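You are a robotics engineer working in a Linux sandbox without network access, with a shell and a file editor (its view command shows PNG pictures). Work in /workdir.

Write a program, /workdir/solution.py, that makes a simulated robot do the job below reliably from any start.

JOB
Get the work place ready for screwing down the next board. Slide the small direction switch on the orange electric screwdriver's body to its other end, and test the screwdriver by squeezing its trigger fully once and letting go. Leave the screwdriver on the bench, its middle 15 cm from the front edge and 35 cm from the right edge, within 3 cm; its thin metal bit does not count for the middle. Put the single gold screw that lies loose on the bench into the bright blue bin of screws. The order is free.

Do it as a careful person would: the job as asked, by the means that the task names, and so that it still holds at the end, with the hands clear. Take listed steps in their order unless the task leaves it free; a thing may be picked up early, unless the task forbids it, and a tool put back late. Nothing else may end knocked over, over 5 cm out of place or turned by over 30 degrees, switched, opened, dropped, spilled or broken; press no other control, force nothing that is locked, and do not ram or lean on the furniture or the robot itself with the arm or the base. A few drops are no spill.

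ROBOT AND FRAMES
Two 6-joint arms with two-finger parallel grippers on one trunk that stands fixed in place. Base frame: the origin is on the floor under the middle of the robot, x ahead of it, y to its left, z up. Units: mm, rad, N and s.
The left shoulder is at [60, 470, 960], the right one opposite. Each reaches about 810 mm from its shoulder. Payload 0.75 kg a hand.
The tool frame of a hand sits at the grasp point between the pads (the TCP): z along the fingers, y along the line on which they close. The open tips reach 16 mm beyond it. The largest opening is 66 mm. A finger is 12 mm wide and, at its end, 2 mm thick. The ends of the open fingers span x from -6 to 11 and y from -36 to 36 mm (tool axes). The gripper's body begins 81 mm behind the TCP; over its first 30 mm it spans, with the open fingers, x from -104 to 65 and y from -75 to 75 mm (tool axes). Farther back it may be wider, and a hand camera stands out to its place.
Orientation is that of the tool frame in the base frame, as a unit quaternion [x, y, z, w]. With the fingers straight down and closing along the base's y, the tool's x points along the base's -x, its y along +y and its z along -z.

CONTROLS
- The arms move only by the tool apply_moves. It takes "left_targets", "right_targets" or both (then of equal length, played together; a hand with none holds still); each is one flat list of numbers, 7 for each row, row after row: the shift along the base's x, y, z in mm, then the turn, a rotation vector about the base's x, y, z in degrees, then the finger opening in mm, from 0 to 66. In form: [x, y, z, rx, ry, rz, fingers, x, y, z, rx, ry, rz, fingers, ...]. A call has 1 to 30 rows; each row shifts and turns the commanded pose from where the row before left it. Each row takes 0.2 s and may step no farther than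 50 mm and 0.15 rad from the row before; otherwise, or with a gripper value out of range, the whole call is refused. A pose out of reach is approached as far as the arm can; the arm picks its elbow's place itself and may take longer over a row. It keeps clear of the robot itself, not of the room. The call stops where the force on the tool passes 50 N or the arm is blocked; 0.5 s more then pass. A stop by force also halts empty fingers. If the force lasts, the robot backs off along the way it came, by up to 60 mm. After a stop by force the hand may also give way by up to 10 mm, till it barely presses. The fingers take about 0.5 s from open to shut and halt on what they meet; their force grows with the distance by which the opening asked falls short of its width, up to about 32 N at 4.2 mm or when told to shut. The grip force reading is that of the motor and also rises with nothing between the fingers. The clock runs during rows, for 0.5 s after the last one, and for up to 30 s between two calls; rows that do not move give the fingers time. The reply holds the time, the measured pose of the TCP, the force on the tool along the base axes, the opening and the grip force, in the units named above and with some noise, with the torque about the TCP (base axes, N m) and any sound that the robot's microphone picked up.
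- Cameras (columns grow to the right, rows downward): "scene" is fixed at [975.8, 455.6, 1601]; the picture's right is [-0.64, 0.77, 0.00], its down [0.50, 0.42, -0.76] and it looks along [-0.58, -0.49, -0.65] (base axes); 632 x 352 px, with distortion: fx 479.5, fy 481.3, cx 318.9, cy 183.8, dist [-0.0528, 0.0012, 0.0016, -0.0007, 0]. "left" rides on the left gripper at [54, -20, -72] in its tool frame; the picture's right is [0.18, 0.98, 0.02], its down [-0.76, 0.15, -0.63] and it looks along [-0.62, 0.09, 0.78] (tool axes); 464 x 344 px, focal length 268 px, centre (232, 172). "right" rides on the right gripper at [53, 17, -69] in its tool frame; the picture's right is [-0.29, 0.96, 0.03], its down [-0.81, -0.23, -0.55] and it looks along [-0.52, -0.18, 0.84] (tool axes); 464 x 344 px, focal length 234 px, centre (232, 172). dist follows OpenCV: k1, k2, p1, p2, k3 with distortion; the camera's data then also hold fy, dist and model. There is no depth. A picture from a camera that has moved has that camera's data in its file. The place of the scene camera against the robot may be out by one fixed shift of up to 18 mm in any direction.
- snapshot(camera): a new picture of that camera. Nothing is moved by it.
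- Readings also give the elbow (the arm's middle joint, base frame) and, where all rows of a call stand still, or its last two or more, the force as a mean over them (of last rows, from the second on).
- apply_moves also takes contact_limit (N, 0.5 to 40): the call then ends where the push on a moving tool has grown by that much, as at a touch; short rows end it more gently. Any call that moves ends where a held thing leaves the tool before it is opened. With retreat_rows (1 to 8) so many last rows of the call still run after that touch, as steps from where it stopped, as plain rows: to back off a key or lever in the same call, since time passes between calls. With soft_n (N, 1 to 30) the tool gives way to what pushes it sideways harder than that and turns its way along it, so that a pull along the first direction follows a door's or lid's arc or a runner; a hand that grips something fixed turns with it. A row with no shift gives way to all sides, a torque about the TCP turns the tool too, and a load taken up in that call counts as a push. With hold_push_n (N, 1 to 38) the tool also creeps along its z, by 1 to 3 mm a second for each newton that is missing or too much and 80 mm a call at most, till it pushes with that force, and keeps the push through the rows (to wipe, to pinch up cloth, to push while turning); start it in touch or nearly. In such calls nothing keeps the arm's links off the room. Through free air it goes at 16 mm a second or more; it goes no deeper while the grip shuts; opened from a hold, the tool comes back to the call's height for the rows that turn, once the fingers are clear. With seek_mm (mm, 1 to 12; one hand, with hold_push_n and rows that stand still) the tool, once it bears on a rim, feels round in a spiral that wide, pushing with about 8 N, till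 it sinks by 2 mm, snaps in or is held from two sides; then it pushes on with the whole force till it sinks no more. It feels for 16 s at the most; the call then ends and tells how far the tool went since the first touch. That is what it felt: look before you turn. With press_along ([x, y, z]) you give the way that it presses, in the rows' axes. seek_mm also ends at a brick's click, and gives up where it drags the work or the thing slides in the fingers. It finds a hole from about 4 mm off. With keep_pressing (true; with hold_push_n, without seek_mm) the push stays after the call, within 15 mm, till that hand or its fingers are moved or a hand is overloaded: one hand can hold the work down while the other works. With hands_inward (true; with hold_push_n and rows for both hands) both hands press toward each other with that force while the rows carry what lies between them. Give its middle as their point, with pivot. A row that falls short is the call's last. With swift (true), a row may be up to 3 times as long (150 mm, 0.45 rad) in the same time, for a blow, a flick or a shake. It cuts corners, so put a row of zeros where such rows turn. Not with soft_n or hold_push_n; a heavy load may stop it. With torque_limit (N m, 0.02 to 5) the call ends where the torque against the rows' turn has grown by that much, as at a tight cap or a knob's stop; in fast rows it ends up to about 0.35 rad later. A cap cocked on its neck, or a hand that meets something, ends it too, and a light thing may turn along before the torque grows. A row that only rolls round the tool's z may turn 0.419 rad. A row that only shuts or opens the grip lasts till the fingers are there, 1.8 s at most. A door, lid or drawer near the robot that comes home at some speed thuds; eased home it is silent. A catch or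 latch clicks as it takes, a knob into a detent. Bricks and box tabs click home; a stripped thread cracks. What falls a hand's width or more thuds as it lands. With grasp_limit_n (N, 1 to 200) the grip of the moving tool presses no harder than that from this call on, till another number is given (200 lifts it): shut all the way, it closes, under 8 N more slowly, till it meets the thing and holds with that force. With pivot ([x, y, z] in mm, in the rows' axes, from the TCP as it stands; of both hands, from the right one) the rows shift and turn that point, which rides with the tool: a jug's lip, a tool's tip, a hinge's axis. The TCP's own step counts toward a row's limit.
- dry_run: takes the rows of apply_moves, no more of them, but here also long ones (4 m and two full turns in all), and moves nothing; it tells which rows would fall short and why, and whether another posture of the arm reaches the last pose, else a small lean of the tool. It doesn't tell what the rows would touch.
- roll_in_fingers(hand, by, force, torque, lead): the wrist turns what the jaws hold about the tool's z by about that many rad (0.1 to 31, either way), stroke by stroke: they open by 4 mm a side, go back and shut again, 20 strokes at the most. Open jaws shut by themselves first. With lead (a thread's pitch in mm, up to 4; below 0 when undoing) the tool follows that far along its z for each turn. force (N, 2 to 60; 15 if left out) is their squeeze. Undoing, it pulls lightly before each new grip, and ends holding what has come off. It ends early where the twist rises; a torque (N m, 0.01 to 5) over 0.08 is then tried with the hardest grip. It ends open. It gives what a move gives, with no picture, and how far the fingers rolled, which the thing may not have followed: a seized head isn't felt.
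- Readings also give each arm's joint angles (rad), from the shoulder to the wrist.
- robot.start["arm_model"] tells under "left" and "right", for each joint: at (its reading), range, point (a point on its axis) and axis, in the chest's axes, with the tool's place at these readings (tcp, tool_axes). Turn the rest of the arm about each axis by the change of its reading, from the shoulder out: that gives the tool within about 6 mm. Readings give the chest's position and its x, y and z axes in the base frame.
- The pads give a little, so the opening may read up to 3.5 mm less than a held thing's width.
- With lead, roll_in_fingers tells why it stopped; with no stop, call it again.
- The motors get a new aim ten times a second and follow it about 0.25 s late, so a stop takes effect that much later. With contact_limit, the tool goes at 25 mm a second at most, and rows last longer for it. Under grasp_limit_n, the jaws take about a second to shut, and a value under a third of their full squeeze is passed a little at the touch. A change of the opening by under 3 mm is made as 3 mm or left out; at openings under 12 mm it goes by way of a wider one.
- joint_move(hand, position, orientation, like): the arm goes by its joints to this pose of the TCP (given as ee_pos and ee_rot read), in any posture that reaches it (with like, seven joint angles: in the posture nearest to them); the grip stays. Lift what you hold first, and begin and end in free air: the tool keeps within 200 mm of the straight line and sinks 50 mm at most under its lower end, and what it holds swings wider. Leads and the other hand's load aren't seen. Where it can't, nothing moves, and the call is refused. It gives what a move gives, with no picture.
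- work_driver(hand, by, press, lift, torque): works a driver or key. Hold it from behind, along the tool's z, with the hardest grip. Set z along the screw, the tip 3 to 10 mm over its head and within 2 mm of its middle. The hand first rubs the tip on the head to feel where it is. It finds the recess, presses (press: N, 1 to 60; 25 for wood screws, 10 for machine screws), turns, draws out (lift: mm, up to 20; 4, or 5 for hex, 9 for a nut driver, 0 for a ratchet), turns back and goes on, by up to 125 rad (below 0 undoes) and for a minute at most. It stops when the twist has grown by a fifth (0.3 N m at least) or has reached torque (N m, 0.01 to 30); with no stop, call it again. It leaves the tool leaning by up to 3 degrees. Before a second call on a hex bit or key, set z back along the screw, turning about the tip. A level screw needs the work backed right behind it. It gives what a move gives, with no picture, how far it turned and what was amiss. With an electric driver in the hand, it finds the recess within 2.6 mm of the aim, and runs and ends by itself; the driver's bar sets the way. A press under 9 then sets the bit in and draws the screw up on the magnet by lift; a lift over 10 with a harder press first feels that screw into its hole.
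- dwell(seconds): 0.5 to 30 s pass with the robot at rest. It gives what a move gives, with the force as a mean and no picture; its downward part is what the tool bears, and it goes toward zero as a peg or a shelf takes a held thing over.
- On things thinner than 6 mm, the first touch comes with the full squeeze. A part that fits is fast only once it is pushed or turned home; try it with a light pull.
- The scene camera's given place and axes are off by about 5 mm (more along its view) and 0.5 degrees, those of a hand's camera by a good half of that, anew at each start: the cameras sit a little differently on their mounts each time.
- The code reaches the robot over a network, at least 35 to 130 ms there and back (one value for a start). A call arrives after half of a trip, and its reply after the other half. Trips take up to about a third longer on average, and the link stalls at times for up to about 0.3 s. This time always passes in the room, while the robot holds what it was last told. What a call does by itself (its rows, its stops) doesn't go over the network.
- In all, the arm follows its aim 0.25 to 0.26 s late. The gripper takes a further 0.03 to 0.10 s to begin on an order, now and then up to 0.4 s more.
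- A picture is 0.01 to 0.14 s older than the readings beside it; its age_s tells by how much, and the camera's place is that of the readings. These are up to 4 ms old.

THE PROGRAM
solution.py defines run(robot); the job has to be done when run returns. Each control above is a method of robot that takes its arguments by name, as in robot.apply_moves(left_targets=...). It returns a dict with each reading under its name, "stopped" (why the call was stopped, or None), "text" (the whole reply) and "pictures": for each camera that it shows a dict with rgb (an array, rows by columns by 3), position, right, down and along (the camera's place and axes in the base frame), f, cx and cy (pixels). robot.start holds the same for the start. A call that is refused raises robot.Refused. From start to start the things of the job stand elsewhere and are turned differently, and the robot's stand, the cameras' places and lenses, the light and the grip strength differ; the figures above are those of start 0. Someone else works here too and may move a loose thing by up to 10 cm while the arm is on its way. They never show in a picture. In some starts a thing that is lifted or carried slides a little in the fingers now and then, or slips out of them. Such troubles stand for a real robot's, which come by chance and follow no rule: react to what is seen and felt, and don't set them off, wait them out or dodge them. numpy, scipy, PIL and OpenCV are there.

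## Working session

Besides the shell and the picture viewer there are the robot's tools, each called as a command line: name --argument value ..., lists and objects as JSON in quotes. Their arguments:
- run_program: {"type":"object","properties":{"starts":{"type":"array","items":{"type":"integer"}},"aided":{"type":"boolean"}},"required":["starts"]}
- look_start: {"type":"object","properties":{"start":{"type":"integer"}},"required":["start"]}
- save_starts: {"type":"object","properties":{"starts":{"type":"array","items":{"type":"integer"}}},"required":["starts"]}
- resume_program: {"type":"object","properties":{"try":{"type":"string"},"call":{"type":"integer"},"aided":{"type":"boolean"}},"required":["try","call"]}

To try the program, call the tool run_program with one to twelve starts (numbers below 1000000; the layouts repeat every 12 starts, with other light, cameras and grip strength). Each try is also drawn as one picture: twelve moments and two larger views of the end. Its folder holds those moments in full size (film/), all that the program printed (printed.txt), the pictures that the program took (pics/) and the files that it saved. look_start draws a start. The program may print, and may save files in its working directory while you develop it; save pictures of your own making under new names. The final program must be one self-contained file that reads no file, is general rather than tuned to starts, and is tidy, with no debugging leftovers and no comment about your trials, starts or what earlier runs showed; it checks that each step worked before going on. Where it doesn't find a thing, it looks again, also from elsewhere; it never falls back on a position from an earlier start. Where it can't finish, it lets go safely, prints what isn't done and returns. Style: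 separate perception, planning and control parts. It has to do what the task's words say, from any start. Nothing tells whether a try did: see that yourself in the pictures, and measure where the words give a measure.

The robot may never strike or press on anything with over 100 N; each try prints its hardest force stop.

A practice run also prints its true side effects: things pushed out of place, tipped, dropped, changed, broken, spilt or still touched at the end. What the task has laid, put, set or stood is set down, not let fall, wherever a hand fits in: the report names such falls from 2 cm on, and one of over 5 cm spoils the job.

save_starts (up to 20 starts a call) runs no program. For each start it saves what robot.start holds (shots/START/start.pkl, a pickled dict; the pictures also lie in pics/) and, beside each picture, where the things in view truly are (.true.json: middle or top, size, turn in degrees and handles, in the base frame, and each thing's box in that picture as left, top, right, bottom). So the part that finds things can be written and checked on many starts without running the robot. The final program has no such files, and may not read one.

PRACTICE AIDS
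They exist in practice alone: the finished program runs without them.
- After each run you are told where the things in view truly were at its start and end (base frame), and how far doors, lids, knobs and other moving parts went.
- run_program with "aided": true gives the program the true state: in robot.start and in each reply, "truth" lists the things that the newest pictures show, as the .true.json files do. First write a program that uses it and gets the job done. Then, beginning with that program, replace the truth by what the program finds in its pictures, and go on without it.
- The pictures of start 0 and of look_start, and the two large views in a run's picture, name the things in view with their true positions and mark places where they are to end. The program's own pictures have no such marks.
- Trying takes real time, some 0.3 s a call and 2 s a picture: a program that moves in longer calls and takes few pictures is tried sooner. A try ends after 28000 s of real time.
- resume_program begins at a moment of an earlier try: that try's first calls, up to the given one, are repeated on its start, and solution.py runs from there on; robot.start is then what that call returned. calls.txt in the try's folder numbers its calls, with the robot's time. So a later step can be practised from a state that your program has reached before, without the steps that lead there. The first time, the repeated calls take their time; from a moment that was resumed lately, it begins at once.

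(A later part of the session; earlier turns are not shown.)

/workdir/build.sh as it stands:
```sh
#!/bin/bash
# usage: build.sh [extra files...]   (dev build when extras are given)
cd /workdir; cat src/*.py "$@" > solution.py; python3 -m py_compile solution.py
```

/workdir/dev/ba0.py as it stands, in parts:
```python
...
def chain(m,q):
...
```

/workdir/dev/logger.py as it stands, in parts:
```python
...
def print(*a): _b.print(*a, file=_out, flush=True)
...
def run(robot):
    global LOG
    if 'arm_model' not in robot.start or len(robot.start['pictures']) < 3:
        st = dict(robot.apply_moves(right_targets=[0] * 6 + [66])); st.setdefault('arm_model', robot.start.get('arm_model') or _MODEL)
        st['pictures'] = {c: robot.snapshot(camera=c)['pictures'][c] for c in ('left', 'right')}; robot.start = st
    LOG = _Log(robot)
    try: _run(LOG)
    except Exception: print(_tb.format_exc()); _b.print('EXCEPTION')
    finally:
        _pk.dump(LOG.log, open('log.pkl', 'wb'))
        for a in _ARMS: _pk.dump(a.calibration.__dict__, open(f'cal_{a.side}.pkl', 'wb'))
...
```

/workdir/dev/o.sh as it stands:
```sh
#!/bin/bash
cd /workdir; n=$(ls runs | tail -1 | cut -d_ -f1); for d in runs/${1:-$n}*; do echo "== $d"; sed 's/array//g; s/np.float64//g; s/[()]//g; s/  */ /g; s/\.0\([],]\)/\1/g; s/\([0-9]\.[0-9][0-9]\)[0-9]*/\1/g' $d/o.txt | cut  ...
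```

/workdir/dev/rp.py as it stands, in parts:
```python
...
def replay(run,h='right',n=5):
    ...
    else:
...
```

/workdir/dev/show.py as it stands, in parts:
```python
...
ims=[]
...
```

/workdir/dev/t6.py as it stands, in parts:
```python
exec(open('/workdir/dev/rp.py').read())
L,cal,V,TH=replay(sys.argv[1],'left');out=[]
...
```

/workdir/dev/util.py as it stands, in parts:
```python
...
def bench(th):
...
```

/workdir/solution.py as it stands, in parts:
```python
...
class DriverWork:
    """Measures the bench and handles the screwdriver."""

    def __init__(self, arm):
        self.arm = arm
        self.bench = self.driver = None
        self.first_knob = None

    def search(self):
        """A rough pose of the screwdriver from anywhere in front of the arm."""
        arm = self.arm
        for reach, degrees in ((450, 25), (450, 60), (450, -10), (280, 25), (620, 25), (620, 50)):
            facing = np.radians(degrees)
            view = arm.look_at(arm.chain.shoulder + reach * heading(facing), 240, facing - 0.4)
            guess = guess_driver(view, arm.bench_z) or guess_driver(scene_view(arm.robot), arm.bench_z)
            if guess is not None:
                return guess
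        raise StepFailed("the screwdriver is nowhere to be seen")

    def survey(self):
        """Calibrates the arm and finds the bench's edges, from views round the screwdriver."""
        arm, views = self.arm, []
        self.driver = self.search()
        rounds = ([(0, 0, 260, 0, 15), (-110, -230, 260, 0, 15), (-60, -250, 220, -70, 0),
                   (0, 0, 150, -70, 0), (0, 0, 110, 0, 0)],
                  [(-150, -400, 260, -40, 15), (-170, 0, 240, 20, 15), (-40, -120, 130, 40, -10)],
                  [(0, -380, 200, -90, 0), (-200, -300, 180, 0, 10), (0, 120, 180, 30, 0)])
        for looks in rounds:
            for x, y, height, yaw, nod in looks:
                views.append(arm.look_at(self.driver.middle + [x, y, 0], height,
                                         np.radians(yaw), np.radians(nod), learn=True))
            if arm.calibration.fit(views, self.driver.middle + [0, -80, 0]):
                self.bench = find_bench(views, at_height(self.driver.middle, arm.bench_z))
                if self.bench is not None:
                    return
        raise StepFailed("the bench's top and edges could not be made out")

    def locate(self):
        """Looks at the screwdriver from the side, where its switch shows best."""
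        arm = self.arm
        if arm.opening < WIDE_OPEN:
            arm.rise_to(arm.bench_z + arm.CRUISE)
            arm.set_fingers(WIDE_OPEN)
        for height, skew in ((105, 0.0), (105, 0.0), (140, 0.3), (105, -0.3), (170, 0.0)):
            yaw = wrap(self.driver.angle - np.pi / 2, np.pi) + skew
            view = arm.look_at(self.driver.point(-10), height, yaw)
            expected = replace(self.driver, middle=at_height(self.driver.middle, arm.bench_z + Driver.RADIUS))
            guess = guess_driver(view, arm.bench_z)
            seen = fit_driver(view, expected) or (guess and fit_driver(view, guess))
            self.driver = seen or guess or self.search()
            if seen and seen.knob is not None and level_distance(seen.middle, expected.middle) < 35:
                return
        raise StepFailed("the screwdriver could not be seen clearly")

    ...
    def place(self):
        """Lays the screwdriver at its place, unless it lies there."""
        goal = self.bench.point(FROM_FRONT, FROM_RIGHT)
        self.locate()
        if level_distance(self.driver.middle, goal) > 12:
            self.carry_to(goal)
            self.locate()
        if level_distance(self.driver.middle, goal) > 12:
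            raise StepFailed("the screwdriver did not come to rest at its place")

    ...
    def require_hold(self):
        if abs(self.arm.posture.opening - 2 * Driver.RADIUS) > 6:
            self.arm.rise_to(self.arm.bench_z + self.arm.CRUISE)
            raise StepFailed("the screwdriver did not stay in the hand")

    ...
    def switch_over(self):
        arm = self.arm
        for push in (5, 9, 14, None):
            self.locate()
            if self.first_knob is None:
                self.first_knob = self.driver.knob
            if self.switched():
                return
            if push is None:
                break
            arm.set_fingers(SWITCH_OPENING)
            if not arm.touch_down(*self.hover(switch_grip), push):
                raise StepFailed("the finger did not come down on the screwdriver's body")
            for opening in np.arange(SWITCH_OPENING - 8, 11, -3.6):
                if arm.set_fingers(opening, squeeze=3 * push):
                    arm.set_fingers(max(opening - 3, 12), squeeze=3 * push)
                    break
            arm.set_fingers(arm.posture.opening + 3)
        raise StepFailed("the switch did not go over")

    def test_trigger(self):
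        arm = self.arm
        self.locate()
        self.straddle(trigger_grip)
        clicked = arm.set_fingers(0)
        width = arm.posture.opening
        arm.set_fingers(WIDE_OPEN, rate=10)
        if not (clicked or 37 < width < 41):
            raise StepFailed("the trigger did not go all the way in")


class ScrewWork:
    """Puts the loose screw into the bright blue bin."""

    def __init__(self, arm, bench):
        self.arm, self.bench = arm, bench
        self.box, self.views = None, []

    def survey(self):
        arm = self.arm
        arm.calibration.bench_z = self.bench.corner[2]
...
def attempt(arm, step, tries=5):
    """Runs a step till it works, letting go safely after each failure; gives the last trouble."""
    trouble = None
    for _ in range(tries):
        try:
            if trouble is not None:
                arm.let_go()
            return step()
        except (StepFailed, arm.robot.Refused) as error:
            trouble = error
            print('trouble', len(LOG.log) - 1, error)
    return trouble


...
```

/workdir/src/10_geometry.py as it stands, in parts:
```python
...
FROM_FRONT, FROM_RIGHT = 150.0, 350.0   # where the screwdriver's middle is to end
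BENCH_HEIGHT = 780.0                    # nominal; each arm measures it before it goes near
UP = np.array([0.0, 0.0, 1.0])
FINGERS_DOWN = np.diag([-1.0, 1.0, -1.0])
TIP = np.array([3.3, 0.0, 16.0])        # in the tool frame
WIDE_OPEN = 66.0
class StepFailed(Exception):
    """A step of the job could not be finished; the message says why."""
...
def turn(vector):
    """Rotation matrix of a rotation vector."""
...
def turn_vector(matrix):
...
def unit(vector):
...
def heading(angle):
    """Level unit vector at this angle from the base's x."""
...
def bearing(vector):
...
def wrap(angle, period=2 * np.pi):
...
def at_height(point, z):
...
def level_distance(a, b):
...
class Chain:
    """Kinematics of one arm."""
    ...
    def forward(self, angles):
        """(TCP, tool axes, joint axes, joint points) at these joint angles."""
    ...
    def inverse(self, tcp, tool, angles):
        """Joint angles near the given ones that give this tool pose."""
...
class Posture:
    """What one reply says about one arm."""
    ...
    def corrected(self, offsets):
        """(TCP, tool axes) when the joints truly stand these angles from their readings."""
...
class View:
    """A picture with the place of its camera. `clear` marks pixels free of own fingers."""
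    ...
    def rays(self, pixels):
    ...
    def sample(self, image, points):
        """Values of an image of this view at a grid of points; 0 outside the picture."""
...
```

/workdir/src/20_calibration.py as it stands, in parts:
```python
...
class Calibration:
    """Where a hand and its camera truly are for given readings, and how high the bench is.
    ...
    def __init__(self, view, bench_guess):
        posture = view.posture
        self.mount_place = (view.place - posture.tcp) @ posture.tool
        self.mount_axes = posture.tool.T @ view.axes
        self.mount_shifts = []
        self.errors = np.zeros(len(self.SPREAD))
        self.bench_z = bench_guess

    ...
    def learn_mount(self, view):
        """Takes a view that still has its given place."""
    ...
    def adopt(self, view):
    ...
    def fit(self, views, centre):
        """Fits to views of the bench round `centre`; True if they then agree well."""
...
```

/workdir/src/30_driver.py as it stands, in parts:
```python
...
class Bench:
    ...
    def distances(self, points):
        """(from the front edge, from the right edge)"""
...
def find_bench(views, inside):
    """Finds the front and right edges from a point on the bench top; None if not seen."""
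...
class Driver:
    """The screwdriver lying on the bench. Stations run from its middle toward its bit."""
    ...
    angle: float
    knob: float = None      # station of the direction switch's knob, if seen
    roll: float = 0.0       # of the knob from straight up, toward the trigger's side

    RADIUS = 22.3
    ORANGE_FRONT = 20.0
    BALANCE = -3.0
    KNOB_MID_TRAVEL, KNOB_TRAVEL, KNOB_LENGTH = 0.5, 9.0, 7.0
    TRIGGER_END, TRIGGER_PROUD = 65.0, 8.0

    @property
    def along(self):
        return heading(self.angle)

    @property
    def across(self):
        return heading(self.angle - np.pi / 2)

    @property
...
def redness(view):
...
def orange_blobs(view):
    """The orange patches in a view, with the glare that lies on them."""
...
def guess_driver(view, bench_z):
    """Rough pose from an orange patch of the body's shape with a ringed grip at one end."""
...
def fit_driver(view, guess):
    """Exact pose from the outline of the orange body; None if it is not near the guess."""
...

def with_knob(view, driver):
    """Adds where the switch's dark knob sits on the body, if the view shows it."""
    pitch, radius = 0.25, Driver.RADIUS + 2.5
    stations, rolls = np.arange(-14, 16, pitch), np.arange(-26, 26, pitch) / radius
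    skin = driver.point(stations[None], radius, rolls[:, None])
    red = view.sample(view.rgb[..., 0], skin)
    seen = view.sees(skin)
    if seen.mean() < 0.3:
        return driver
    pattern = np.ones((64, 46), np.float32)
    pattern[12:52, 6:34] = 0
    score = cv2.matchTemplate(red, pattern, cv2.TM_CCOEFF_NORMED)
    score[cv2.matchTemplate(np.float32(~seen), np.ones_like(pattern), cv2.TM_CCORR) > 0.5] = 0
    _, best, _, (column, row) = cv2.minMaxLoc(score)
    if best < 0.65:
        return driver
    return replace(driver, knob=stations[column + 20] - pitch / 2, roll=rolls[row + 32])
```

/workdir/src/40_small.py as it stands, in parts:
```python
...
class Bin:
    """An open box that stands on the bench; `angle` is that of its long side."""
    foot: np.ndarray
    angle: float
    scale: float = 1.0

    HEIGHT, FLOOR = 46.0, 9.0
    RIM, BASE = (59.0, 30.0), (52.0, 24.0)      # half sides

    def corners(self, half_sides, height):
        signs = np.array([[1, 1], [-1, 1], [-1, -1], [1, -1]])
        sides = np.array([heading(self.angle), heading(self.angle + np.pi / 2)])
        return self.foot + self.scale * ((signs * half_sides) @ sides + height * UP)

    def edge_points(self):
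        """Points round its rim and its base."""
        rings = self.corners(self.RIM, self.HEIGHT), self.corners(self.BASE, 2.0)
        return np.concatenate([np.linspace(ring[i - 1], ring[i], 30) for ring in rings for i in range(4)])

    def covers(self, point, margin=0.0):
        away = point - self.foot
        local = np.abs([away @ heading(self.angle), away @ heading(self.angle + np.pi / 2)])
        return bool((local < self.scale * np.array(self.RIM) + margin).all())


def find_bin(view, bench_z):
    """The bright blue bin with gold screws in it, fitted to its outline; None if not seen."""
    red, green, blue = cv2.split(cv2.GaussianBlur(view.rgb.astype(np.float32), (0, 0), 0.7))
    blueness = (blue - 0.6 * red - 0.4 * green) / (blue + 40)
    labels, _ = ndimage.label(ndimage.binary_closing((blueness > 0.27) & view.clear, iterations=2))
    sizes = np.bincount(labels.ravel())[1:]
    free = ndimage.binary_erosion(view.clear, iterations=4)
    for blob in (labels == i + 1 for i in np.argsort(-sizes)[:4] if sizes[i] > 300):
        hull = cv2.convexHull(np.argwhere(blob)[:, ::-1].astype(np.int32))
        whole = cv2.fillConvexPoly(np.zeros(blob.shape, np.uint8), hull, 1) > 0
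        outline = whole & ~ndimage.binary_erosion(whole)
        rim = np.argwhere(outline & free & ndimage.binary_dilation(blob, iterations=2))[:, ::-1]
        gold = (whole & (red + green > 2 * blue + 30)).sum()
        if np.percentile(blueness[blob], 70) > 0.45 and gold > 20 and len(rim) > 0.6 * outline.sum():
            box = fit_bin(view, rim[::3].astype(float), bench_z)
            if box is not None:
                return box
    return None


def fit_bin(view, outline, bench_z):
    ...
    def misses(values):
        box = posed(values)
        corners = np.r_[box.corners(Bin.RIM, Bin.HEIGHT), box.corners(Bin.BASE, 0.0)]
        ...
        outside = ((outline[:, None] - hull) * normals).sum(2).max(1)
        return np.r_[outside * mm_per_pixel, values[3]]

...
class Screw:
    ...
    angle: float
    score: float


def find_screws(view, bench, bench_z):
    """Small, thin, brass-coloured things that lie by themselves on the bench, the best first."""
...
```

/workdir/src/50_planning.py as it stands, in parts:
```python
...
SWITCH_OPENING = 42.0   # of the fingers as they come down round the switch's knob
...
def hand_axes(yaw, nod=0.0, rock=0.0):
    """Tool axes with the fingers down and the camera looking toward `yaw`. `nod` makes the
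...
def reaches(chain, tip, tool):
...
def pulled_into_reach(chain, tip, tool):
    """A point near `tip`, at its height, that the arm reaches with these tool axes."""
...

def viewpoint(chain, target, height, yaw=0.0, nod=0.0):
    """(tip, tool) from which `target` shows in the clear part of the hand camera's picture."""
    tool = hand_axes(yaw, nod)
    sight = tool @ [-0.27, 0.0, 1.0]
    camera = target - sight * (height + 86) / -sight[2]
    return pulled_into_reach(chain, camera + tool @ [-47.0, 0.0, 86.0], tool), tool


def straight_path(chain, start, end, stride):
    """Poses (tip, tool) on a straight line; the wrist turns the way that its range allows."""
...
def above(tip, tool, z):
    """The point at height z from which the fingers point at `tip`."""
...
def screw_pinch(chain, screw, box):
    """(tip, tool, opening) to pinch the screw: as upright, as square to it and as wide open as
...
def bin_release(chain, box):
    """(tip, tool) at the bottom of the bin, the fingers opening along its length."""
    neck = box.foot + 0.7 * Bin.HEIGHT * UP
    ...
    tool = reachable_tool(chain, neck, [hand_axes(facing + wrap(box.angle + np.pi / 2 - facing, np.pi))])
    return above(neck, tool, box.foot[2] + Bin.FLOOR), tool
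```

View /workdir/pics/a.png

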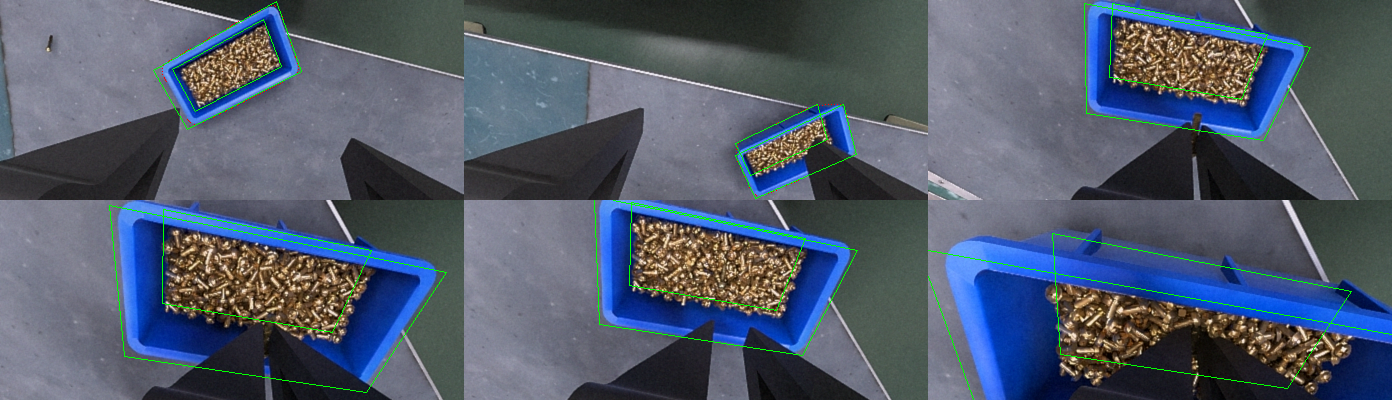

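```bash
cd /workdir && python3 - <<'E'
def sub(p,a,b):
    s=open(p).read();assert a in s,(p,a);open(p,'w').write(s.replace(a,b))
p='src/40_small.py'
sub(p,'''        outline = whole & ~ndimage.binary_erosion(whole)
        rim = np.argwhere(outline & free & ndimage.binary_dilation(blob, iterations=2))[:, ::-1]
        gold = (whole & (red + green > 2 * blue + 30)).sum()
        if np.percentile(blueness[blob], 70) > 0.45 and gold > 20 and len(rim) > 0.6 * outline.sum():
''','''        solid = blob | ndimage.binary_erosion(whole, iterations=int(np.sqrt(whole.sum()) / 18) + 1)
        outline = solid & ~ndimage.binary_erosion(solid)
        rim = np.argwhere(outline & free & blob)[:, ::-1]
        gold = (whole & (red + green > 2 * blue + 30)).sum()
        if np.percentile(blueness[blob], 70) > 0.45 and gold > 20 and len(rim) > 0.5 * outline.sum():
''')
sub(p,"return np.r_[outside * mm_per_pixel, values[3]]","return np.r_[(outside - 0.7) * mm_per_pixel, 2 * values[3]]")
sub(p,"46.0, 9.0","46.0, 14.0")
sub(p,"HEIGHT, FLOOR","HEIGHT, HEAP")
sub('src/50_planning.py',"Bin.FLOOR","Bin.HEAP")
sub('src/50_planning.py','at the bottom of the bin','on the heap of screws in the bin')
sub('src/50_planning.py','''def viewpoint(chain, target, height, yaw=0.0, nod=0.0):
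    """(tip, tool) from which `target` shows in the clear part of the hand camera's picture."""
    tool = hand_axes(yaw, nod)
    sight = tool @ [-0.27, 0.0, 1.0]
    camera = target - sight * (height + 86) / -sight[2]
    return pulled_into_reach(chain, camera + tool @ [-47.0, 0.0, 86.0], tool), tool
''','''def viewpoint(chain, calibration, target, height, yaw, nod):
    """(tip, tool) from which `target` shows in the clear part of the hand camera's picture.
    A target too far out for that is looked at less steeply."""
    for flatter in np.radians([0, 8, 16, 24]):
        tool = turn(flatter * heading(bearing(target - chain.shoulder) - np.pi / 2)) @ hand_axes(yaw, nod)
        sight, to_tip = tool @ calibration.sight, tool @ (TIP - calibration.mount_place)
        tip = target + sight * (height - to_tip[2]) / sight[2] + to_tip
        if reaches(chain, tip, tool):
            break
    return pulled_into_reach(chain, tip, tool), tool
''')
sub('src/20_calibration.py','''        self.mount_shifts = []
''','''        top = view.rays(view.centre * [1, 0]) @ posture.tool
        self.sight = unit(top + unit(TIP - self.mount_place))   # amid the picture's clear part
        self.mount_shifts = []
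''')
sub('src/30_driver.py','''def with_knob(view, driver):''','''def collar_in_place(view, driver):
    """Whether the orange body ends where this pose has it; works from close by."""
    orange = redness(view) > 42
    orange = np.any([orange] + orange_blobs(view), axis=0)
    rolls = np.linspace(-0.7, 0.7, 9)[:, None]
    body, grip = (driver.point(Driver.ORANGE_FRONT + sign * np.arange(5.0, 10)[None], Driver.RADIUS, rolls)
                  for sign in (-1, 1))
    return view.sample(orange, body).mean() > 0.6 and view.sample(orange, grip).mean() < 0.3


def with_knob(view, driver):''')
sub('src/30_driver.py','''    orange = redness(view) > 42
    orange = np.any([orange] + orange_blobs(view), axis=0)
''','''    orange = sum(orange_blobs(view), np.zeros(view.clear.shape))
''')
E
cat > src/60_control.py <<'E'
# ======================================================================== control

class Arm:
    """Moves one hand by its true pose. The joints stick, so every move is a step from where
    the hand is found to be, and exact places are come at from above."""

    CRUISE = 110.0      # height of the tip over the bench on its way from place to place

    def __init__(self, robot, side):
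        self.robot, self.side = robot, side
        self.chain = Chain(robot.start, side)
        self.posture = Posture(robot.start, side, self.chain)
        self.opening = WIDE_OPEN    # as commanded
        first = View(robot.start["pictures"][side], self.posture)
        self.calibration = Calibration(first, BENCH_HEIGHT)
        self.calibration.learn_mount(first)

    @property
    def pose(self):
        """True (tip, tool axes)."""
        tcp, tool = self.posture.corrected(self.calibration.offsets)
        return tcp + tool @ TIP, tool

    @property
    def tip(self):
        return self.pose[0]

    @property
    def bench_z(self):
        return self.calibration.bench_z

    @property
    def holding(self):
        return self.posture.opening > self.opening + 1.0

    def look(self, learn=False):
        view = View(self.robot.snapshot(camera=self.side)["pictures"][self.side], self.posture)
        if learn:
            self.calibration.learn_mount(view)
        return self.calibration.adopt(view)

    def look_at(self, target, height, yaw=0.0, nod=0.0, learn=False):
        """A view of a point, with the tip about this high over it."""
        self.travel(*viewpoint(self.chain, self.calibration, target, height, yaw, nod))
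        return self.look(learn)

    def _send(self, steps, **options):
        rows = [float(v) for step in steps for v in step] + [0.0] * 6 + [float(self.opening)]
        reply = self.robot.apply_moves(**{self.side + "_targets": rows}, **options)
        self.posture = Posture(reply, self.side, self.chain)
        return reply

    def _follow(self, angle_path):
        """Shifts the command as the tool shifts along these joint readings; True if unhindered."""
        poses = [self.chain.forward(angles) for angles in angle_path]
        steps = [np.r_[b[0] - a[0], np.degrees(turn_vector(b[1] @ a[1].T)), self.opening]
                 for a, b in zip(poses, poses[1:])]
        return all(self._send(steps[i:i + 29])["stopped"] is None for i in range(0, len(steps), 29))

    def move(self, tip, tool, stride=30.0):
        """One straight move, `stride` mm a row; True if unhindered."""
        offsets = self.calibration.offsets
        angles, angle_path = self.posture.angles + offsets, []
        for point, axes in straight_path(self.chain, self.pose, (tip, tool), stride):
            angles = self.chain.inverse(point - axes @ TIP, axes, angles)
            angle_path.append(angles - offsets)
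        return self._follow(angle_path)

    def rise_to(self, z):
        """Straight up. The shoulder's slack is taken up first, or the tip would drag inward."""
        start, tool = self.pose
        enough = z - max(4.0, 0.1 * (z - self.bench_z))
        if start[2] < enough:
            self._follow([self.posture.angles, self.posture.angles - [0, 0.03, 0, 0, 0, 0]])
        for _ in range(5):
            if self.tip[2] < enough:
                self.move(pulled_into_reach(self.chain, at_height(start, z), tool), tool, 15)

    def travel(self, tip, tool):
        """To a pose, by a way that keeps over the things on the bench."""
        cruise = self.bench_z + self.CRUISE
        self.rise_to(cruise)
        if not self.move(above(tip, tool, max(tip[2], cruise)), tool):
            raise StepFailed(f"the {self.side} arm was stopped on its way")
        if tip[2] < cruise - 1 and not self.lower_to(tip, tool):
            raise StepFailed(f"the {self.side} hand met something on its way down")

    def park(self):
        self.travel(self.chain.shoulder * [1, 0.9, 1] + [280, 0, 60], FINGERS_DOWN)

    def lower_to(self, tip, tool):
        """Down in shrinking steps that also steer; False if the hand meets something first."""
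        free_push = None
        for _ in range(24):
            z = self.tip[2]
            if z - tip[2] < 1.2:
                break
            longest = max(z - self.bench_z - 70, 10)    # short steps where things may be met
            drop = np.clip(min(z - tip[2], max(0.55 * (z - tip[2]), 5)), 2, longest)
            if not self.move(above(tip, tool, z - drop), tool, 12):
                return False
            if self.tip[2] < z - 0.8 * drop:
                free_push = self.posture.force[2]
            elif self.posture.force[2] > (20 if free_push is None else free_push + 8):
                break
        return self.tip[2] - tip[2] < 3

    def touch_down(self, tip, tool, push):
        """Down onto a surface expected at `tip`, till the hand bears on it with `push` N."""
        if not self.lower_to(above(tip, tool, tip[2] + 6), tool):
            return False
        free_push, aim = self.posture.force[2], tip
        for _ in range(40):
            (x, y, z), now = self.pose
            steering = aim is tip and z > tip[2] + 2.5
            if aim is tip and not steering:
                aim = np.array([x, y, z])
            if not self.move(at_height(aim, z - 1.5), tool if steering else now):
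                break
            if self.posture.force[2] > free_push + push and self.tip[2] > z - 1:
                return True
            if self.tip[2] < z - 1.2:
                free_push = (free_push + self.posture.force[2]) / 2
            if self.tip[2] < tip[2] - 10:
                break
        return False

    def set_fingers(self, opening, rate=WIDE_OPEN, shift=np.zeros(3)):
        """Opens or shuts by `rate` mm a row while the hand shifts; True if a click was heard."""
        count = int(np.clip(np.ceil(abs(opening - self.opening) / rate), 1, 24))
        rows = [np.r_[shift / count, 0, 0, 0, width]
                for width in np.linspace(self.opening, opening, count + 1)[1:]]
        self.opening = opening
        return "click" in str(self._send(rows + [[0] * 6 + [opening]] * 4).get("heard"))

    def draw_shut(self, way, least):
        """Shuts by moving one finger along `way` while the other stays, till something clicks;
        then takes the sideways strain off the arm."""
        aim = self.tip
        for opening in np.arange(self.opening - 4, least - 0.1, -4):
            aim = aim + 2 * way
            if self.set_fingers(opening, shift=2 * way):
                break
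        self.set_fingers(self.posture.opening + 4, shift=((self.tip - aim) @ way - 2) * way)

    def let_go(self):
        """Sets down whatever the hand holds, where it is, and lifts the open hand clear."""
        if self.holding:
            tip, tool = self.pose
            self.lower_to(at_height(tip, self.bench_z + 2), tool)
        if self.opening < WIDE_OPEN:
            self.set_fingers(min(1.5 * self.posture.opening + 12, WIDE_OPEN), rate=10)
        self.rise_to(self.bench_z + self.CRUISE)
        if self.opening < WIDE_OPEN:
            self.set_fingers(WIDE_OPEN)


E
cat > src/70_job.py <<'E'
# ======================================================================== the job

def scene_view(robot):
    return View(robot.snapshot(camera="scene")["pictures"]["scene"])


def survey_views(arm, centre, looks):
    """Views of the bench; each look is (x and y from `centre`, height, yaw and nod in degrees)."""
    return [arm.look_at(at_height(centre + [x, y, 0], arm.bench_z), height,
                        np.radians(yaw), np.radians(nod), learn=True)
            for x, y, height, yaw, nod in looks]


class DriverWork:
    """Measures the bench and handles the screwdriver."""

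    SURVEY = ([(0, 0, 260, 0, 15), (-110, -230, 260, 0, 15), (-70, -250, 220, -70, 0),
               (0, 0, 150, -70, 0), (0, 0, 115, 0, 0)],
              [(-170, -400, 260, -40, 15), (-170, 0, 240, 20, 15), (-40, -120, 130, 40, -10)],
              [(-120, -400, 240, -90, 0), (-240, -280, 220, 0, 10), (-40, 120, 180, 30, 0)])
    NEAR_ENOUGH = 12.0      # to its place
    CARRY_HEIGHT = 15.0
    CARRY_OPENING = 36.0    # the full squeeze, yet too wide to catch the knob after a slip

    def __init__(self, arm):
        self.arm = arm
        self.bench = self.driver = self.first_knob = None

    def survey(self):
        """Calibrates the arm and finds the bench's edges, from views round the screwdriver."""
        arm, views = self.arm, []
        self.driver = self.search()
        for looks in self.SURVEY:
            views += survey_views(arm, self.driver.middle, looks)
            if arm.calibration.fit(views, self.driver.middle + [0, -80, 0]):
                self.bench = find_bench(views, at_height(self.driver.middle, arm.bench_z))
                if self.bench is not None:
                    return
        raise StepFailed("the bench's top and edges could not be made out")

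    def search(self):
        """A rough pose of the screwdriver, wherever it lies in front of the arm."""
        arm = self.arm
        for x, y in ((400, 200), (520, 200), (280, 200), (400, 420), (400, 0), (520, 380), (260, 400)):
            view = arm.look_at(at_height(arm.chain.shoulder + [x, y, 0], arm.bench_z), 280)
            guess = guess_driver(view, arm.bench_z) or guess_driver(scene_view(arm.robot), arm.bench_z)
            if guess is None or level_distance(guess.middle, arm.chain.shoulder) > 750:
                continue
            guess = guess_driver(arm.look_at(guess.middle, 220), arm.bench_z)
            if guess is not None:
                return guess
        raise StepFailed("the screwdriver is nowhere to be seen")

    def locate(self):
        """Looks at the screwdriver from the side, where its switch shows best."""
        arm = self.arm
        for height, skew in ((105, 0.0), (105, 0.0), (150, 0.3), (120, -0.3), (190, 0.0)):
            expected = replace(self.driver, middle=at_height(self.driver.middle, arm.bench_z + Driver.RADIUS))
            view = arm.look_at(expected.point(-10), height, wrap(expected.angle - np.pi / 2, np.pi) + skew)
            guess = guess_driver(view, arm.bench_z)
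            seen = fit_driver(view, expected) or (guess and fit_driver(view, guess))
            self.driver = seen or guess or self.search()
            if seen and seen.knob is not None and level_distance(seen.middle, expected.middle) < 35:
                return
        raise StepFailed("the screwdriver could not be seen clearly")

    def hover(self, grip):
        """Brings the hand over one of the planned grips and looks again; gives its (tip, tool)."""
        arm = self.arm
        tip, tool = grip(arm.chain, self.driver)
        arm.travel(above(tip, tool, arm.bench_z + 68), tool)
        seen = fit_driver(arm.look(), self.driver)
        if seen is None or level_distance(seen.middle, self.driver.middle) > 8:
            raise StepFailed("the screwdriver was no longer where it had been seen")
        self.driver = replace(self.driver, middle=seen.middle, angle=seen.angle)
        return grip(arm.chain, self.driver)

    def straddle(self, grip):
        if not self.arm.lower_to(*self.hover(grip)):
            raise StepFailed("the fingers met something on their way round the screwdriver")
        if not collar_in_place(self.arm.look(), self.driver):
            raise StepFailed("the screwdriver did not lie between the fingers as it should")

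    def place(self):
        """Lays the screwdriver at its place, unless it lies there."""
        goal = self.bench.point(FROM_FRONT, FROM_RIGHT)
        self.locate()
        if level_distance(self.driver.middle, goal) > self.NEAR_ENOUGH:
            self.carry_by(at_height(goal - self.driver.middle, 0))
            self.locate()
        if level_distance(self.driver.middle, goal) > self.NEAR_ENOUGH:
            raise StepFailed("the screwdriver did not come to rest at its place")

    def carry_by(self, shift):
        arm, origin = self.arm, self.driver.middle
        self.straddle(body_grip)
        arm.set_fingers(self.CARRY_OPENING, rate=10)
        start, tool = arm.pose
        if self.in_hand():
            arm.rise_to(start[2] + self.CARRY_HEIGHT)
        for part in np.linspace(0, shift, int(np.linalg.norm(shift) // 25) + 2)[1:]:
            if self.in_hand():
                arm.move(start + part + self.CARRY_HEIGHT * UP, tool, 10)
                self.driver = replace(self.driver, middle=origin + part)
        if not self.in_hand():
            raise StepFailed("the screwdriver did not stay in the hand")
        arm.lower_to(start + shift - UP, tool)
        arm.set_fingers(WIDE_OPEN, rate=6)

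    def in_hand(self):
        return abs(self.arm.posture.opening - 2 * Driver.RADIUS) < 5

    def switch_over(self):
        arm = self.arm
        for push in (18, 24, 30):
            if self.switched():
                return
            arm.set_fingers(SWITCH_OPENING)
            if not arm.touch_down(*self.hover(switch_grip), push):
                raise StepFailed("the finger did not come down on the screwdriver's body")
            arm.draw_shut(-self.driver.switch_side * self.driver.along, 14)
            arm.rise_to(arm.bench_z + arm.CRUISE)
            arm.set_fingers(WIDE_OPEN)
        if not self.switched():
            raise StepFailed("the switch did not go over")

    def switched(self):
        """Looks whether the knob stands at the other end from where it was first seen."""
        self.locate()
        if self.first_knob is None:
            self.first_knob = self.driver.knob
        return abs(self.driver.knob - self.first_knob) > 0.85 * Driver.KNOB_TRAVEL

    def test_trigger(self):
        arm = self.arm
        self.locate()
        self.straddle(trigger_grip)
        clicked = arm.set_fingers(0, rate=10)
        pressed_home = abs(arm.posture.opening - Driver.TRIGGER_HOME) < 1.5
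        arm.set_fingers(WIDE_OPEN)
        if not (clicked or pressed_home):
            raise StepFailed("the trigger did not go all the way in")


class ScrewWork:
    """Puts the loose screw into the bright blue bin."""

    SURVEY = ([(-60, 300, 240, 0, 15), (80, 220, 240, 0, 0), (-60, 70, 240, 0, 15), (0, -90, 220, -90, 0),
               (40, -60, 200, -20, 0), (0, -90, 140, -45, -15), (-40, 40, 130, -70, 0)],
              [(-40, -100, 150, 0, 0), (-30, 160, 200, -90, 15), (60, -120, 160, -110, 0)])

    def __init__(self, arm, bench, driver):
        self.arm, self.bench, self.driver = arm, bench, driver
        self.box, self.leads = None, []

    def survey(self):
        """Calibrates the arm from views of the bench before it; notes what these show."""
        arm, views = self.arm, []
        arm.calibration.bench_z = self.bench.corner[2]
        centre = self.spot(140, 0)
        for looks in self.SURVEY:
            views += survey_views(arm, centre, looks)
            if arm.calibration.fit(views, centre):
                self.box = next(filter(None, (find_bin(view, arm.bench_z) for view in views)), None)
                self.leads = ranked_places([screw for view in views for screw in self.screws_in(view)])
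                return
        raise StepFailed("the bench's top could not be made out")

    def spot(self, from_front, y):
        """The point of the bench top that lies this far from its front edge, at the base's y."""
        edge = self.bench.point(from_front, 0)
        return at_height(self.bench.point(from_front, (y - edge[1]) / np.cos(self.bench.angle)), self.arm.bench_z)

    def screws_in(self, view):
        """The things in a view that may be the loose screw."""
        body = self.driver.point(np.arange(-120, 121, 20))
        return [screw for screw in find_screws(view, self.bench, self.arm.bench_z)
                if not (self.box and self.box.covers(screw.centre, -8))
                and min(level_distance(screw.centre, point) for point in body) > 45
                and level_distance(screw.centre, self.arm.chain.shoulder) < 720]

    def sweep(self, height, rows, columns):
        """Views that cover the bench in front of the arm, one by one."""
        for from_front, y in product(rows, columns):
            yield self.arm.look_at(self.spot(from_front, y), height)

    def locate_bin(self):
        arm = self.arm
        views = self.sweep(260, (110, 240, 10), (260, 40, 480))
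        rough = self.box
        while True:
            if rough is not None:
                yaw = bearing(bin_release(arm.chain, rough)[1][:, 1]) - np.pi / 2
                seen = find_bin(arm.look_at(rough.foot + Bin.HEIGHT * UP, 130, yaw), arm.bench_z)
                if seen is not None:
                    self.box = seen
                    return
            view = next(views, None)
            if view is None:
                raise StepFailed("the bright blue bin is nowhere to be seen")
            rough = find_bin(view, arm.bench_z) or find_bin(scene_view(arm.robot), arm.bench_z)

    def locate_screw(self):
        """Takes a close look at each place that may hold the screw, till one does."""
        views = self.sweep(170, (60, 160, 260), (120, 300, -40, 480))
        while True:
            for place in self.leads[:3]:
                for screw in self.screws_in(self.arm.look_at(place, self.arm.CRUISE)):
                    if screw.score > Screw.SURE:
                        self.leads = [screw.centre]
                        return screw
            view = next(views, None)
            if view is None:
                raise StepFailed("no loose screw is to be seen on the bench")
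            self.leads = ranked_places(self.screws_in(view))

    def pick_up(self, screw):
        arm = self.arm
        tip, tool, opening = screw_pinch(arm.chain, screw, self.box)
        arm.set_fingers(opening)
        arm.travel(above(tip, tool, tip[2] + 25), tool)
        seen = [s for s in self.screws_in(arm.look()) if level_distance(s.centre, screw.centre) < 8]
        if not seen:
            raise StepFailed("the screw was no longer where it had been seen")
        if not arm.touch_down(tip + seen[0].centre - screw.centre, tool, 3):
            raise StepFailed("the fingers did not come down on the bench beside the screw")
        arm.set_fingers(0, rate=6)
        if not arm.holding:
            raise StepFailed("the fingers missed the screw")

    def put_away(self):
        arm = self.arm
        self.locate_bin()
        self.pick_up(self.locate_screw())
        over_rim = arm.bench_z + Bin.HEIGHT + 30
        arm.rise_to(over_rim)
        for _ in range(4):
            tip, tool = bin_release(arm.chain, self.box)
            arm.travel(above(tip, tool, over_rim), tool)
            seen = find_bin(arm.look(), arm.bench_z)
            if not arm.holding:
                raise StepFailed("the screw slipped out of the fingers")
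            if seen is not None and level_distance(seen.foot, self.box.foot) < 15:
                break
            self.locate_bin()
        else:
            raise StepFailed("the bin was no longer where it had been seen")
        self.box = seen
        arm.lower_to(*bin_release(arm.chain, seen))
        if arm.tip[2] > arm.bench_z + Bin.HEAP + 12:
            raise StepFailed("the fingers did not get down into the bin")
        arm.set_fingers(14)
        arm.rise_to(arm.bench_z + arm.CRUISE)
        arm.set_fingers(WIDE_OPEN)
        if any(screw.score > Screw.SURE for screw in self.screws_in(arm.look_at(self.leads[0], 130))):
            raise StepFailed("a screw still lies on the bench")


def attempt(arm, step, tries=5):
    """Runs a step till it works, letting go safely after each failure; gives the last trouble."""
    trouble = None
    for _ in range(tries):
        try:
            if trouble is not None:
                arm.let_go()
            return step()
        except (StepFailed, arm.robot.Refused) as error:
            trouble = error
            print('trouble', len(LOG.log) - 1, error)
    return trouble


def run(robot):
    left, right = Arm(robot, "left"), Arm(robot, "right")
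    work = DriverWork(right)
    left.park()
    work.survey()
    print('right', np.degrees(right.calibration.errors[:9]), right.bench_z)
    for step in (work.place, work.switch_over, work.test_trigger):
        print(step.__name__, len(LOG.log), attempt(right, step, 3), work.driver.knob)
    right.park()
    screw_work = ScrewWork(left, work.bench, work.driver)
    screw_work.survey()
    print('left', np.degrees(left.calibration.errors[:9]), left.bench_z, len(screw_work.leads))
    print('screw', len(LOG.log), attempt(left, screw_work.put_away, 3))
    left.park()
    print('place', len(LOG.log), attempt(right, work.place, 3), work.bench.distances(work.driver.middle))
    right.park()
E
python3 - <<'E'
def sub(p,a,b):
    s=open(p).read();assert a in s,(p,a);open(p,'w').write(s.replace(a,b))
sub('/workdir/src/40_small.py','''    score: float
''','''    score: float

    LIKELY, SURE = 0.025, 0.12      # scores: worth a close look; beyond doubt in a close look
''')
open('/workdir/src/40_small.py','a').write('''def ranked_places(screws):
    """The distinct places of these sightings, those with the most evidence first."""
    def evidence(screw):
        return sum(other.score for other in screws if level_distance(other.centre, screw.centre) < 12)

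    places = []
    for screw in sorted(screws, key=evidence, reverse=True):
        if evidence(screw) > Screw.LIKELY and all(level_distance(screw.centre, p) > 30 for p in places):
            places.append(screw.centre)
    return places


''')
sub('/workdir/src/30_driver.py',"    TRIGGER_END, TRIGGER_PROUD = 65.0, 8.0\n","    TRIGGER_END, TRIGGER_PROUD = 65.0, 8.0\n    TRIGGER_HOME = 39.5     # width over the grip and the fully pressed trigger\n")
E
python3 dev/t6.py 009_start0 210 212 253 260 271 | cut -c1-120; ./build.sh dev/logger.py
```

```text
210 Bin(foot=array([ 469.8,  283.7,  777.8]), angle=np.float64(-0.9566802703407425), scale=np.float64(1.0562189091041438
212 Bin(foot=array([ 471.3,  284.3,  777.8]), angle=np.float64(2.1706960169420104), scale=np.float64(1.0492086478821943)
253 Bin(foot=array([ 469.6,  283.0,  777.8]), angle=np.float64(-0.9566108973432382), scale=np.float64(1.0512320215628748
260 Bin(foot=array([ 468.7,  282.5,  777.8]), angle=np.float64(2.18080575779337), scale=np.float64(1.0430972541008243))
271 Bin(foot=array([ 468.4,  282.5,  777.8]), angle=np.float64(2.186281610865507), scale=np.float64(1.0470163452180186))
```

run_program --starts '[0,2,8,9]' --aided true

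```text
start 0: the program ran to its end; ended at 229 s after 174 calls; force stops 0; side effects: none; picture: runs/011_start0/film.png
truly, at the start (base frame, mm): screwdriver trigger middle [585.0, -261.0, 804.0], turned to -0.0 degrees (shut 0.0, open 6.0); electric screwdriver middle [560.0, -306.0, 804.0], turned -93.0 degrees; teal mat top [542.0, -291.0, 782.0], turned -93.0 degrees; bright blue parts bin middle [474.0, 282.0, 805.0], turned -55.0 degrees; screwdriver bit middle [566.0, -164.0, 804.0], turned to -0.0 degrees (shut 0.0, open 360.0); torque ring middle [563.0, -205.0, 804.0], turned to -0.0 degrees (shut -60.0, open 60.0)
truly, at the end (base frame, mm): screwdriver trigger middle [574.0, -232.0, 804.0], turned to -0.0 degrees (shut 0.0, open 6.0); electric screwdriver middle [550.0, -278.0, 804.0], turned -93.0 degrees; bright blue parts bin middle [474.0, 282.0, 805.0], turned -55.0 degrees; torque ring middle [551.0, -177.0, 804.0], turned to -0.0 degrees (shut -60.0, open 60.0); screwdriver bit middle [553.0, -136.0, 804.0], turned to -13340.7 degrees (shut 0.0, open 360.0)
truly, parts that move: screwdriver trigger turns from 0 (shut) to 6 (open) degrees: -0 at the start, -0 to 6 on the way, -0 at the end; screwdriver bit turns from 0 (shut) to 360 (open) degrees: -0 at the start, -13340.7 to -0 on the way, -13340.7 at the end; torque ring turns from -60 (shut) to 60 (open) degrees: -0 at the start, -0 to -0 on the way, -0 at the end; direction switch slides from 0 (shut) to 9 (open) mm: 0 at the start, 0 to 9 on the way, 9 at the end; air screwdriver bit turns from 0 (shut) to 360 (open) degrees: 0 at the start, 0 to 0 on the way, 0 at the end

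start 2: the program ran to its end; ended at 347 s after 269 calls; force stops 0; side effects: long screw does not stay where it was left; picture: runs/011_start2/film.png
truly, at the start (base frame, mm): screwdriver trigger middle [528.0, -270.0, 805.0], turned to -0.0 degrees (shut 0.0, open 6.0); electric screwdriver middle [502.0, -316.0, 805.0], turned -94.0 degrees; teal mat top [487.0, -248.0, 783.0], turned -94.0 degrees; thin stray screw middle [427.0, 128.0, 785.0], turned -94.0 degrees; bright blue parts bin middle [538.0, 333.0, 806.0], turned -75.0 degrees; torque ring middle [506.0, -215.0, 805.0], turned to 0.0 degrees (shut -60.0, open 60.0); screwdriver bit middle [509.0, -173.0, 805.0], turned to -0.0 degrees (shut 0.0, open 360.0)
truly, at the end (base frame, mm): direction switch middle [483.0, -241.0, 829.0], slid to 9.0 (shut 0.0, open 9.0); screwdriver trigger middle [510.0, -191.0, 805.0], turned to -0.0 degrees (shut 0.0, open 6.0); electric screwdriver middle [486.0, -237.0, 805.0], turned -93.0 degrees; teal mat top [487.0, -248.0, 783.0], turned -94.0 degrees; bright blue parts bin middle [538.0, 333.0, 806.0], turned -75.0 degrees; torque ring middle [488.0, -135.0, 805.0], turned to -0.0 degrees (shut -60.0, open 60.0); screwdriver bit middle [490.0, -94.0, 805.0], turned to -11805.0 degrees (shut 0.0, open 360.0)
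truly, parts that move: screwdriver trigger turns from 0 (shut) to 6 (open) degrees: -0 at the start, -0 to 6 on the way, -0 at the end; torque ring turns from -60 (shut) to 60 (open) degrees: 0 at the start, 0 to 0 on the way, -0 at the end; screwdriver bit turns from 0 (shut) to 360 (open) degrees: -0 at the start, -11805 to -0 on the way, -11805 at the end; direction switch slides from 0 (shut) to 9 (open) mm: 0 at the start, 0 to 9 on the way, 9 at the end; air screwdriver bit turns from 0 (shut) to 360 (open) degrees: 0 at the start, 0 to 0 on the way, 0 at the end; air screwdriver lever turns from 0 (shut) to 6 (open) degrees: -0 at the start, -0 to -0 on the way, -0 at the end

start 8: the program ran to its end; ended at 231 s after 170 calls; force stops 0; side effects: none; picture: runs/011_start8/film.png
truly, at the start (base frame, mm): direction switch middle [443.0, -149.0, 819.0], slid to 0.0 (shut 0.0, open 9.0); screwdriver trigger middle [467.0, -105.0, 795.0], turned to -0.0 degrees (shut 0.0, open 6.0); electric screwdriver middle [446.0, -153.0, 795.0], turned -88.0 degrees; teal mat top [400.0, -262.0, 773.0], turned -88.0 degrees; thin stray screw middle [301.0, 106.0, 775.0], turned -88.0 degrees; bright blue parts bin middle [299.0, 211.0, 796.0], turned -104.0 degrees; screwdriver bit middle [438.0, -10.0, 795.0], turned to -0.0 degrees (shut 0.0, open 360.0); torque ring middle [440.0, -52.0, 795.0], turned to -0.0 degrees (shut -60.0, open 60.0)
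truly, at the end (base frame, mm): direction switch middle [393.0, -259.0, 819.0], slid to 9.0 (shut 0.0, open 9.0); screwdriver trigger middle [415.0, -205.0, 795.0], turned to -0.0 degrees (shut 0.0, open 6.0); electric screwdriver middle [396.0, -253.0, 795.0], turned -86.0 degrees; teal mat top [400.0, -262.0, 773.0], turned -88.0 degrees; thin stray screw middle [294.0, 211.0, 792.0], turned -160.0 degrees; bright blue parts bin middle [299.0, 211.0, 796.0], turned -104.0 degrees; torque ring middle [385.0, -153.0, 795.0], turned to 0.0 degrees (shut -60.0, open 60.0); screwdriver bit middle [382.0, -112.0, 795.0], turned to -16262.7 degrees (shut 0.0, open 360.0); power board middle [678.0, 346.0, 812.0], turned -85.0 degrees; screwdriver cord middle [698.0, -489.0, 778.0]; aluminium chassis plate middle [698.0, 323.0, 820.0], turned -85.0 degrees
truly, parts that move: direction switch slides from 0 (shut) to 9 (open) mm: 0 at the start, 0 to 9 on the way, 9 at the end; screwdriver trigger turns from 0 (shut) to 6 (open) degrees: -0 at the start, -0 to 6 on the way, -0 at the end; screwdriver bit turns from 0 (shut) to 360 (open) degrees: -0 at the start, -16262.7 to -0 on the way, -16262.7 at the end; torque ring turns from -60 (shut) to 60 (open) degrees: -0 at the start, -0 to -0 on the way, 0 at the end; air screwdriver bit turns from 0 (shut) to 360 (open) degrees: 0 at the start, 0 to 0 on the way, 0 at the end; air screwdriver lever turns from 0 (shut) to 6 (open) degrees: -0 at the start, -0 to -0 on the way, -0 at the end

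start 9: the program ran to its end; ended at 287 s after 216 calls; force stops 0; side effects: none; picture: runs/011_start9/film.png
truly, at the start (base frame, mm): direction switch middle [440.0, -389.0, 817.0], slid to 0.0 (shut 0.0, open 9.0); screwdriver trigger middle [466.0, -347.0, 792.0], turned to -0.0 degrees (shut 0.0, open 6.0); electric screwdriver middle [443.0, -393.0, 792.0], turned -91.0 degrees; teal mat top [393.0, -307.0, 770.0], turned -91.0 degrees; bright blue parts bin middle [456.0, 68.0, 793.0], turned -33.0 degrees; torque ring middle [442.0, -292.0, 792.0], turned to 0.0 degrees (shut -60.0, open 60.0); screwdriver bit middle [443.0, -251.0, 792.0], turned to -0.0 degrees (shut 0.0, open 360.0)
truly, at the end (base frame, mm): direction switch middle [393.0, -299.0, 817.0], slid to 9.0 (shut 0.0, open 9.0); screwdriver trigger middle [417.0, -247.0, 792.0], turned to -0.0 degrees (shut 0.0, open 6.0); electric screwdriver middle [396.0, -294.0, 792.0], turned -89.0 degrees; teal mat top [393.0, -307.0, 770.0], turned -91.0 degrees; thin stray screw middle [457.0, 70.0, 787.0], turned -27.0 degrees; bright blue parts bin middle [456.0, 68.0, 793.0], turned -33.0 degrees; torque ring middle [392.0, -193.0, 792.0], turned to -0.0 degrees (shut -60.0, open 60.0); screwdriver bit middle [391.0, -152.0, 792.0], turned to -17781.9 degrees (shut 0.0, open 360.0); screwdriver cord middle [691.0, -569.0, 776.0]
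truly, parts that move: direction switch slides from 0 (shut) to 9 (open) mm: 0 at the start, 0 to 9 on the way, 9 at the end; screwdriver trigger turns from 0 (shut) to 6 (open) degrees: -0 at the start, -0 to 6 on the way, -0 at the end; torque ring turns from -60 (shut) to 60 (open) degrees: 0 at the start, 0 to 0 on the way, -0 at the end; screwdriver bit turns from 0 (shut) to 360 (open) degrees: -0 at the start, -17781.9 to -0 on the way, -17781.9 at the end; air screwdriver bit turns from 0 (shut) to 360 (open) degrees: 0 at the start, 0 to 0 on the way, 0 at the end; air screwdriver lever turns from 0 (shut) to 6 (open) degrees: -0 at the start, -0 to -0 on the way, -0 at the end
```

```bash
cd /workdir && dev/o.sh
```

```text
== runs/011_start0
right [-0. -0.3 0.3 3.2 -1.1 5.6 -0.2 -0. 0. ] 783.00
place 16 None 4.62
TEXT 81 heard: click
switch_over 49 None -4.12
TEXT 103 heard: click
test_trigger 89 None -4.12
left [-0. 0. 0.1 -0.5 1.1 -1.2 0. -0.3 0.1] 780.00 1
screw 122 None
place 172 None 153.31, 351.90
== runs/011_start2
right [ 0. 0.1 -0. 2.8 -0.9 -2.5 -0.4 -0.2 -0.1] 780.31
place 16 None 4.37
TEXT 75 heard: click
switch_over 50 None -4.37
TEXT 99 heard: click
test_trigger 83 None -4.62
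left [-0. 0.3 -0.5 1.2 -0.2 0.7 0.1 -0.3 -0. ] 783.36 4
trouble 191 the bin was no longer where it had been seen
trouble 232 no loose screw is to be seen on the bench
trouble 265 no loose screw is to be seen on the bench
screw 118 no loose screw is to be seen on the bench
place 267 None 147.23, 351.21
== runs/011_start8
right [ 0. -0.3 0.4 -0.9 -0.1 2.1 -0. 0.1 0.1] 773.02
place 16 None 4.37
TEXT 75 heard: click
switch_over 49 None -4.87
TEXT 100 heard: click
test_trigger 83 None -4.87
left [ 0. -0.5 0.2 -1.5 2.6 1.1 0.5 0.2 -0.1] 774.03 4
screw 119 None
place 168 None 144.27, 348.57
== runs/011_start9
right [-0. -0. -0.4 1.2 0.6 -2.7 0.3 0.2 0.1] 773.93
place 22 None 5.12
TEXT 82 heard: click
switch_over 56 None -4.12
TEXT 106 heard: click
test_trigger 90 None -3.87
left [-0. -0. 0.1 0.3 0.7 -0.3 -0.2 -0.2 -0. ] 769.94 3
STOP 154 stopped in row 7 left hand: the held thing left the tool; the commanded pose is now the measured one
TEXT 154 heard: thud
trouble 154 the left arm was stopped on its way
screw 125 None
place 214 None 148.98, 351.25
```

```bash
cd /workdir && python3 - <<'E'
exec(open('/workdir/dev/rp.py').read())
L,cal,V,TH=replay('011_start2','left')
for i,v in V.items():
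    if i<215:
        b=find_bin(v,cal.bench_z);print(i,int(v.place[2]-cal.bench_z),v.posture.opening,b and (b.foot[:2],round(b.scale,2)),TH[i].get('thin stray screw',{}).get('centre'))
print({t['name']:(t.get('centre'),t.get('size')) for l in L for t in l[2].get('truth',[]) if 'screw' in t['name'] and 'driver' not in t['name']})
E
python3 dev/show.py 011_start2 119 149 153 161 191 209
```

```text
105 342 66.0 (array([ 540.8,  329.2]), np.float64(1.02)) [427.0, 128.0, 785.0]
107 331 66.0 (array([ 540.1,  329.0]), np.float64(1.03)) None
109 319 66.0 None [427.0, 128.0, 785.0]
111 305 66.0 None None
113 254 66.0 None None
115 217 66.0 None None
117 220 66.0 None None
119 256 66.0 (array([ 538.3,  328.8]), np.float64(1.04)) None
121 218 66.0 None [427.0, 128.0, 785.0]
131 117 26.1 None [427.0, 128.0, 785.0]
152 168 1.7 None [539.0, 333.0, 860.0]
156 270 1.7 (array([ 538.9,  329.4]), np.float64(1.03)) [516.0, 326.0, 962.0]
162 169 1.7 None [539.0, 333.0, 862.0]
166 270 1.7 None [518.0, 326.0, 962.0]
168 359 1.7 (array([ 540.3,  328.8]), np.float64(0.99)) [406.0, 255.0, 1052.0]
170 280 1.7 (array([ 538.7,  329.2]), np.float64(1.02)) [504.0, 328.0, 973.0]
176 168 1.7 None [540.0, 333.0, 860.0]
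180 271 1.7 (array([ 538.7,  329.3]), np.float64(1.03)) [517.0, 326.0, 963.0]
187 168 1.7 None [538.0, 333.0, 859.0]
191 270 1.7 (array([ 538.1,  329.2]), np.float64(1.03)) [516.0, 328.0, 961.0]
203 266 66.0 (array([ 539.0,  329.4]), np.float64(1.03)) [515.0, 329.0, 807.0]
205 223 66.0 None None
207 245 66.0 None None
209 275 66.0 (array([ 540.3,  329.4]), np.float64(1.01)) None
211 262 66.0 None None
213 190 66.0 None None
{'thin stray screw': ([515.0, 329.0, 807.0], [6.0, 6.0, 17.0]), 'board screw': ([753.0, 245.0, 792.0], [7.0, 7.0, 13.0]), 'dark green screw box': ([885.0, 680.0, 809.0], [160.0, 96.0, 52.0])}
```

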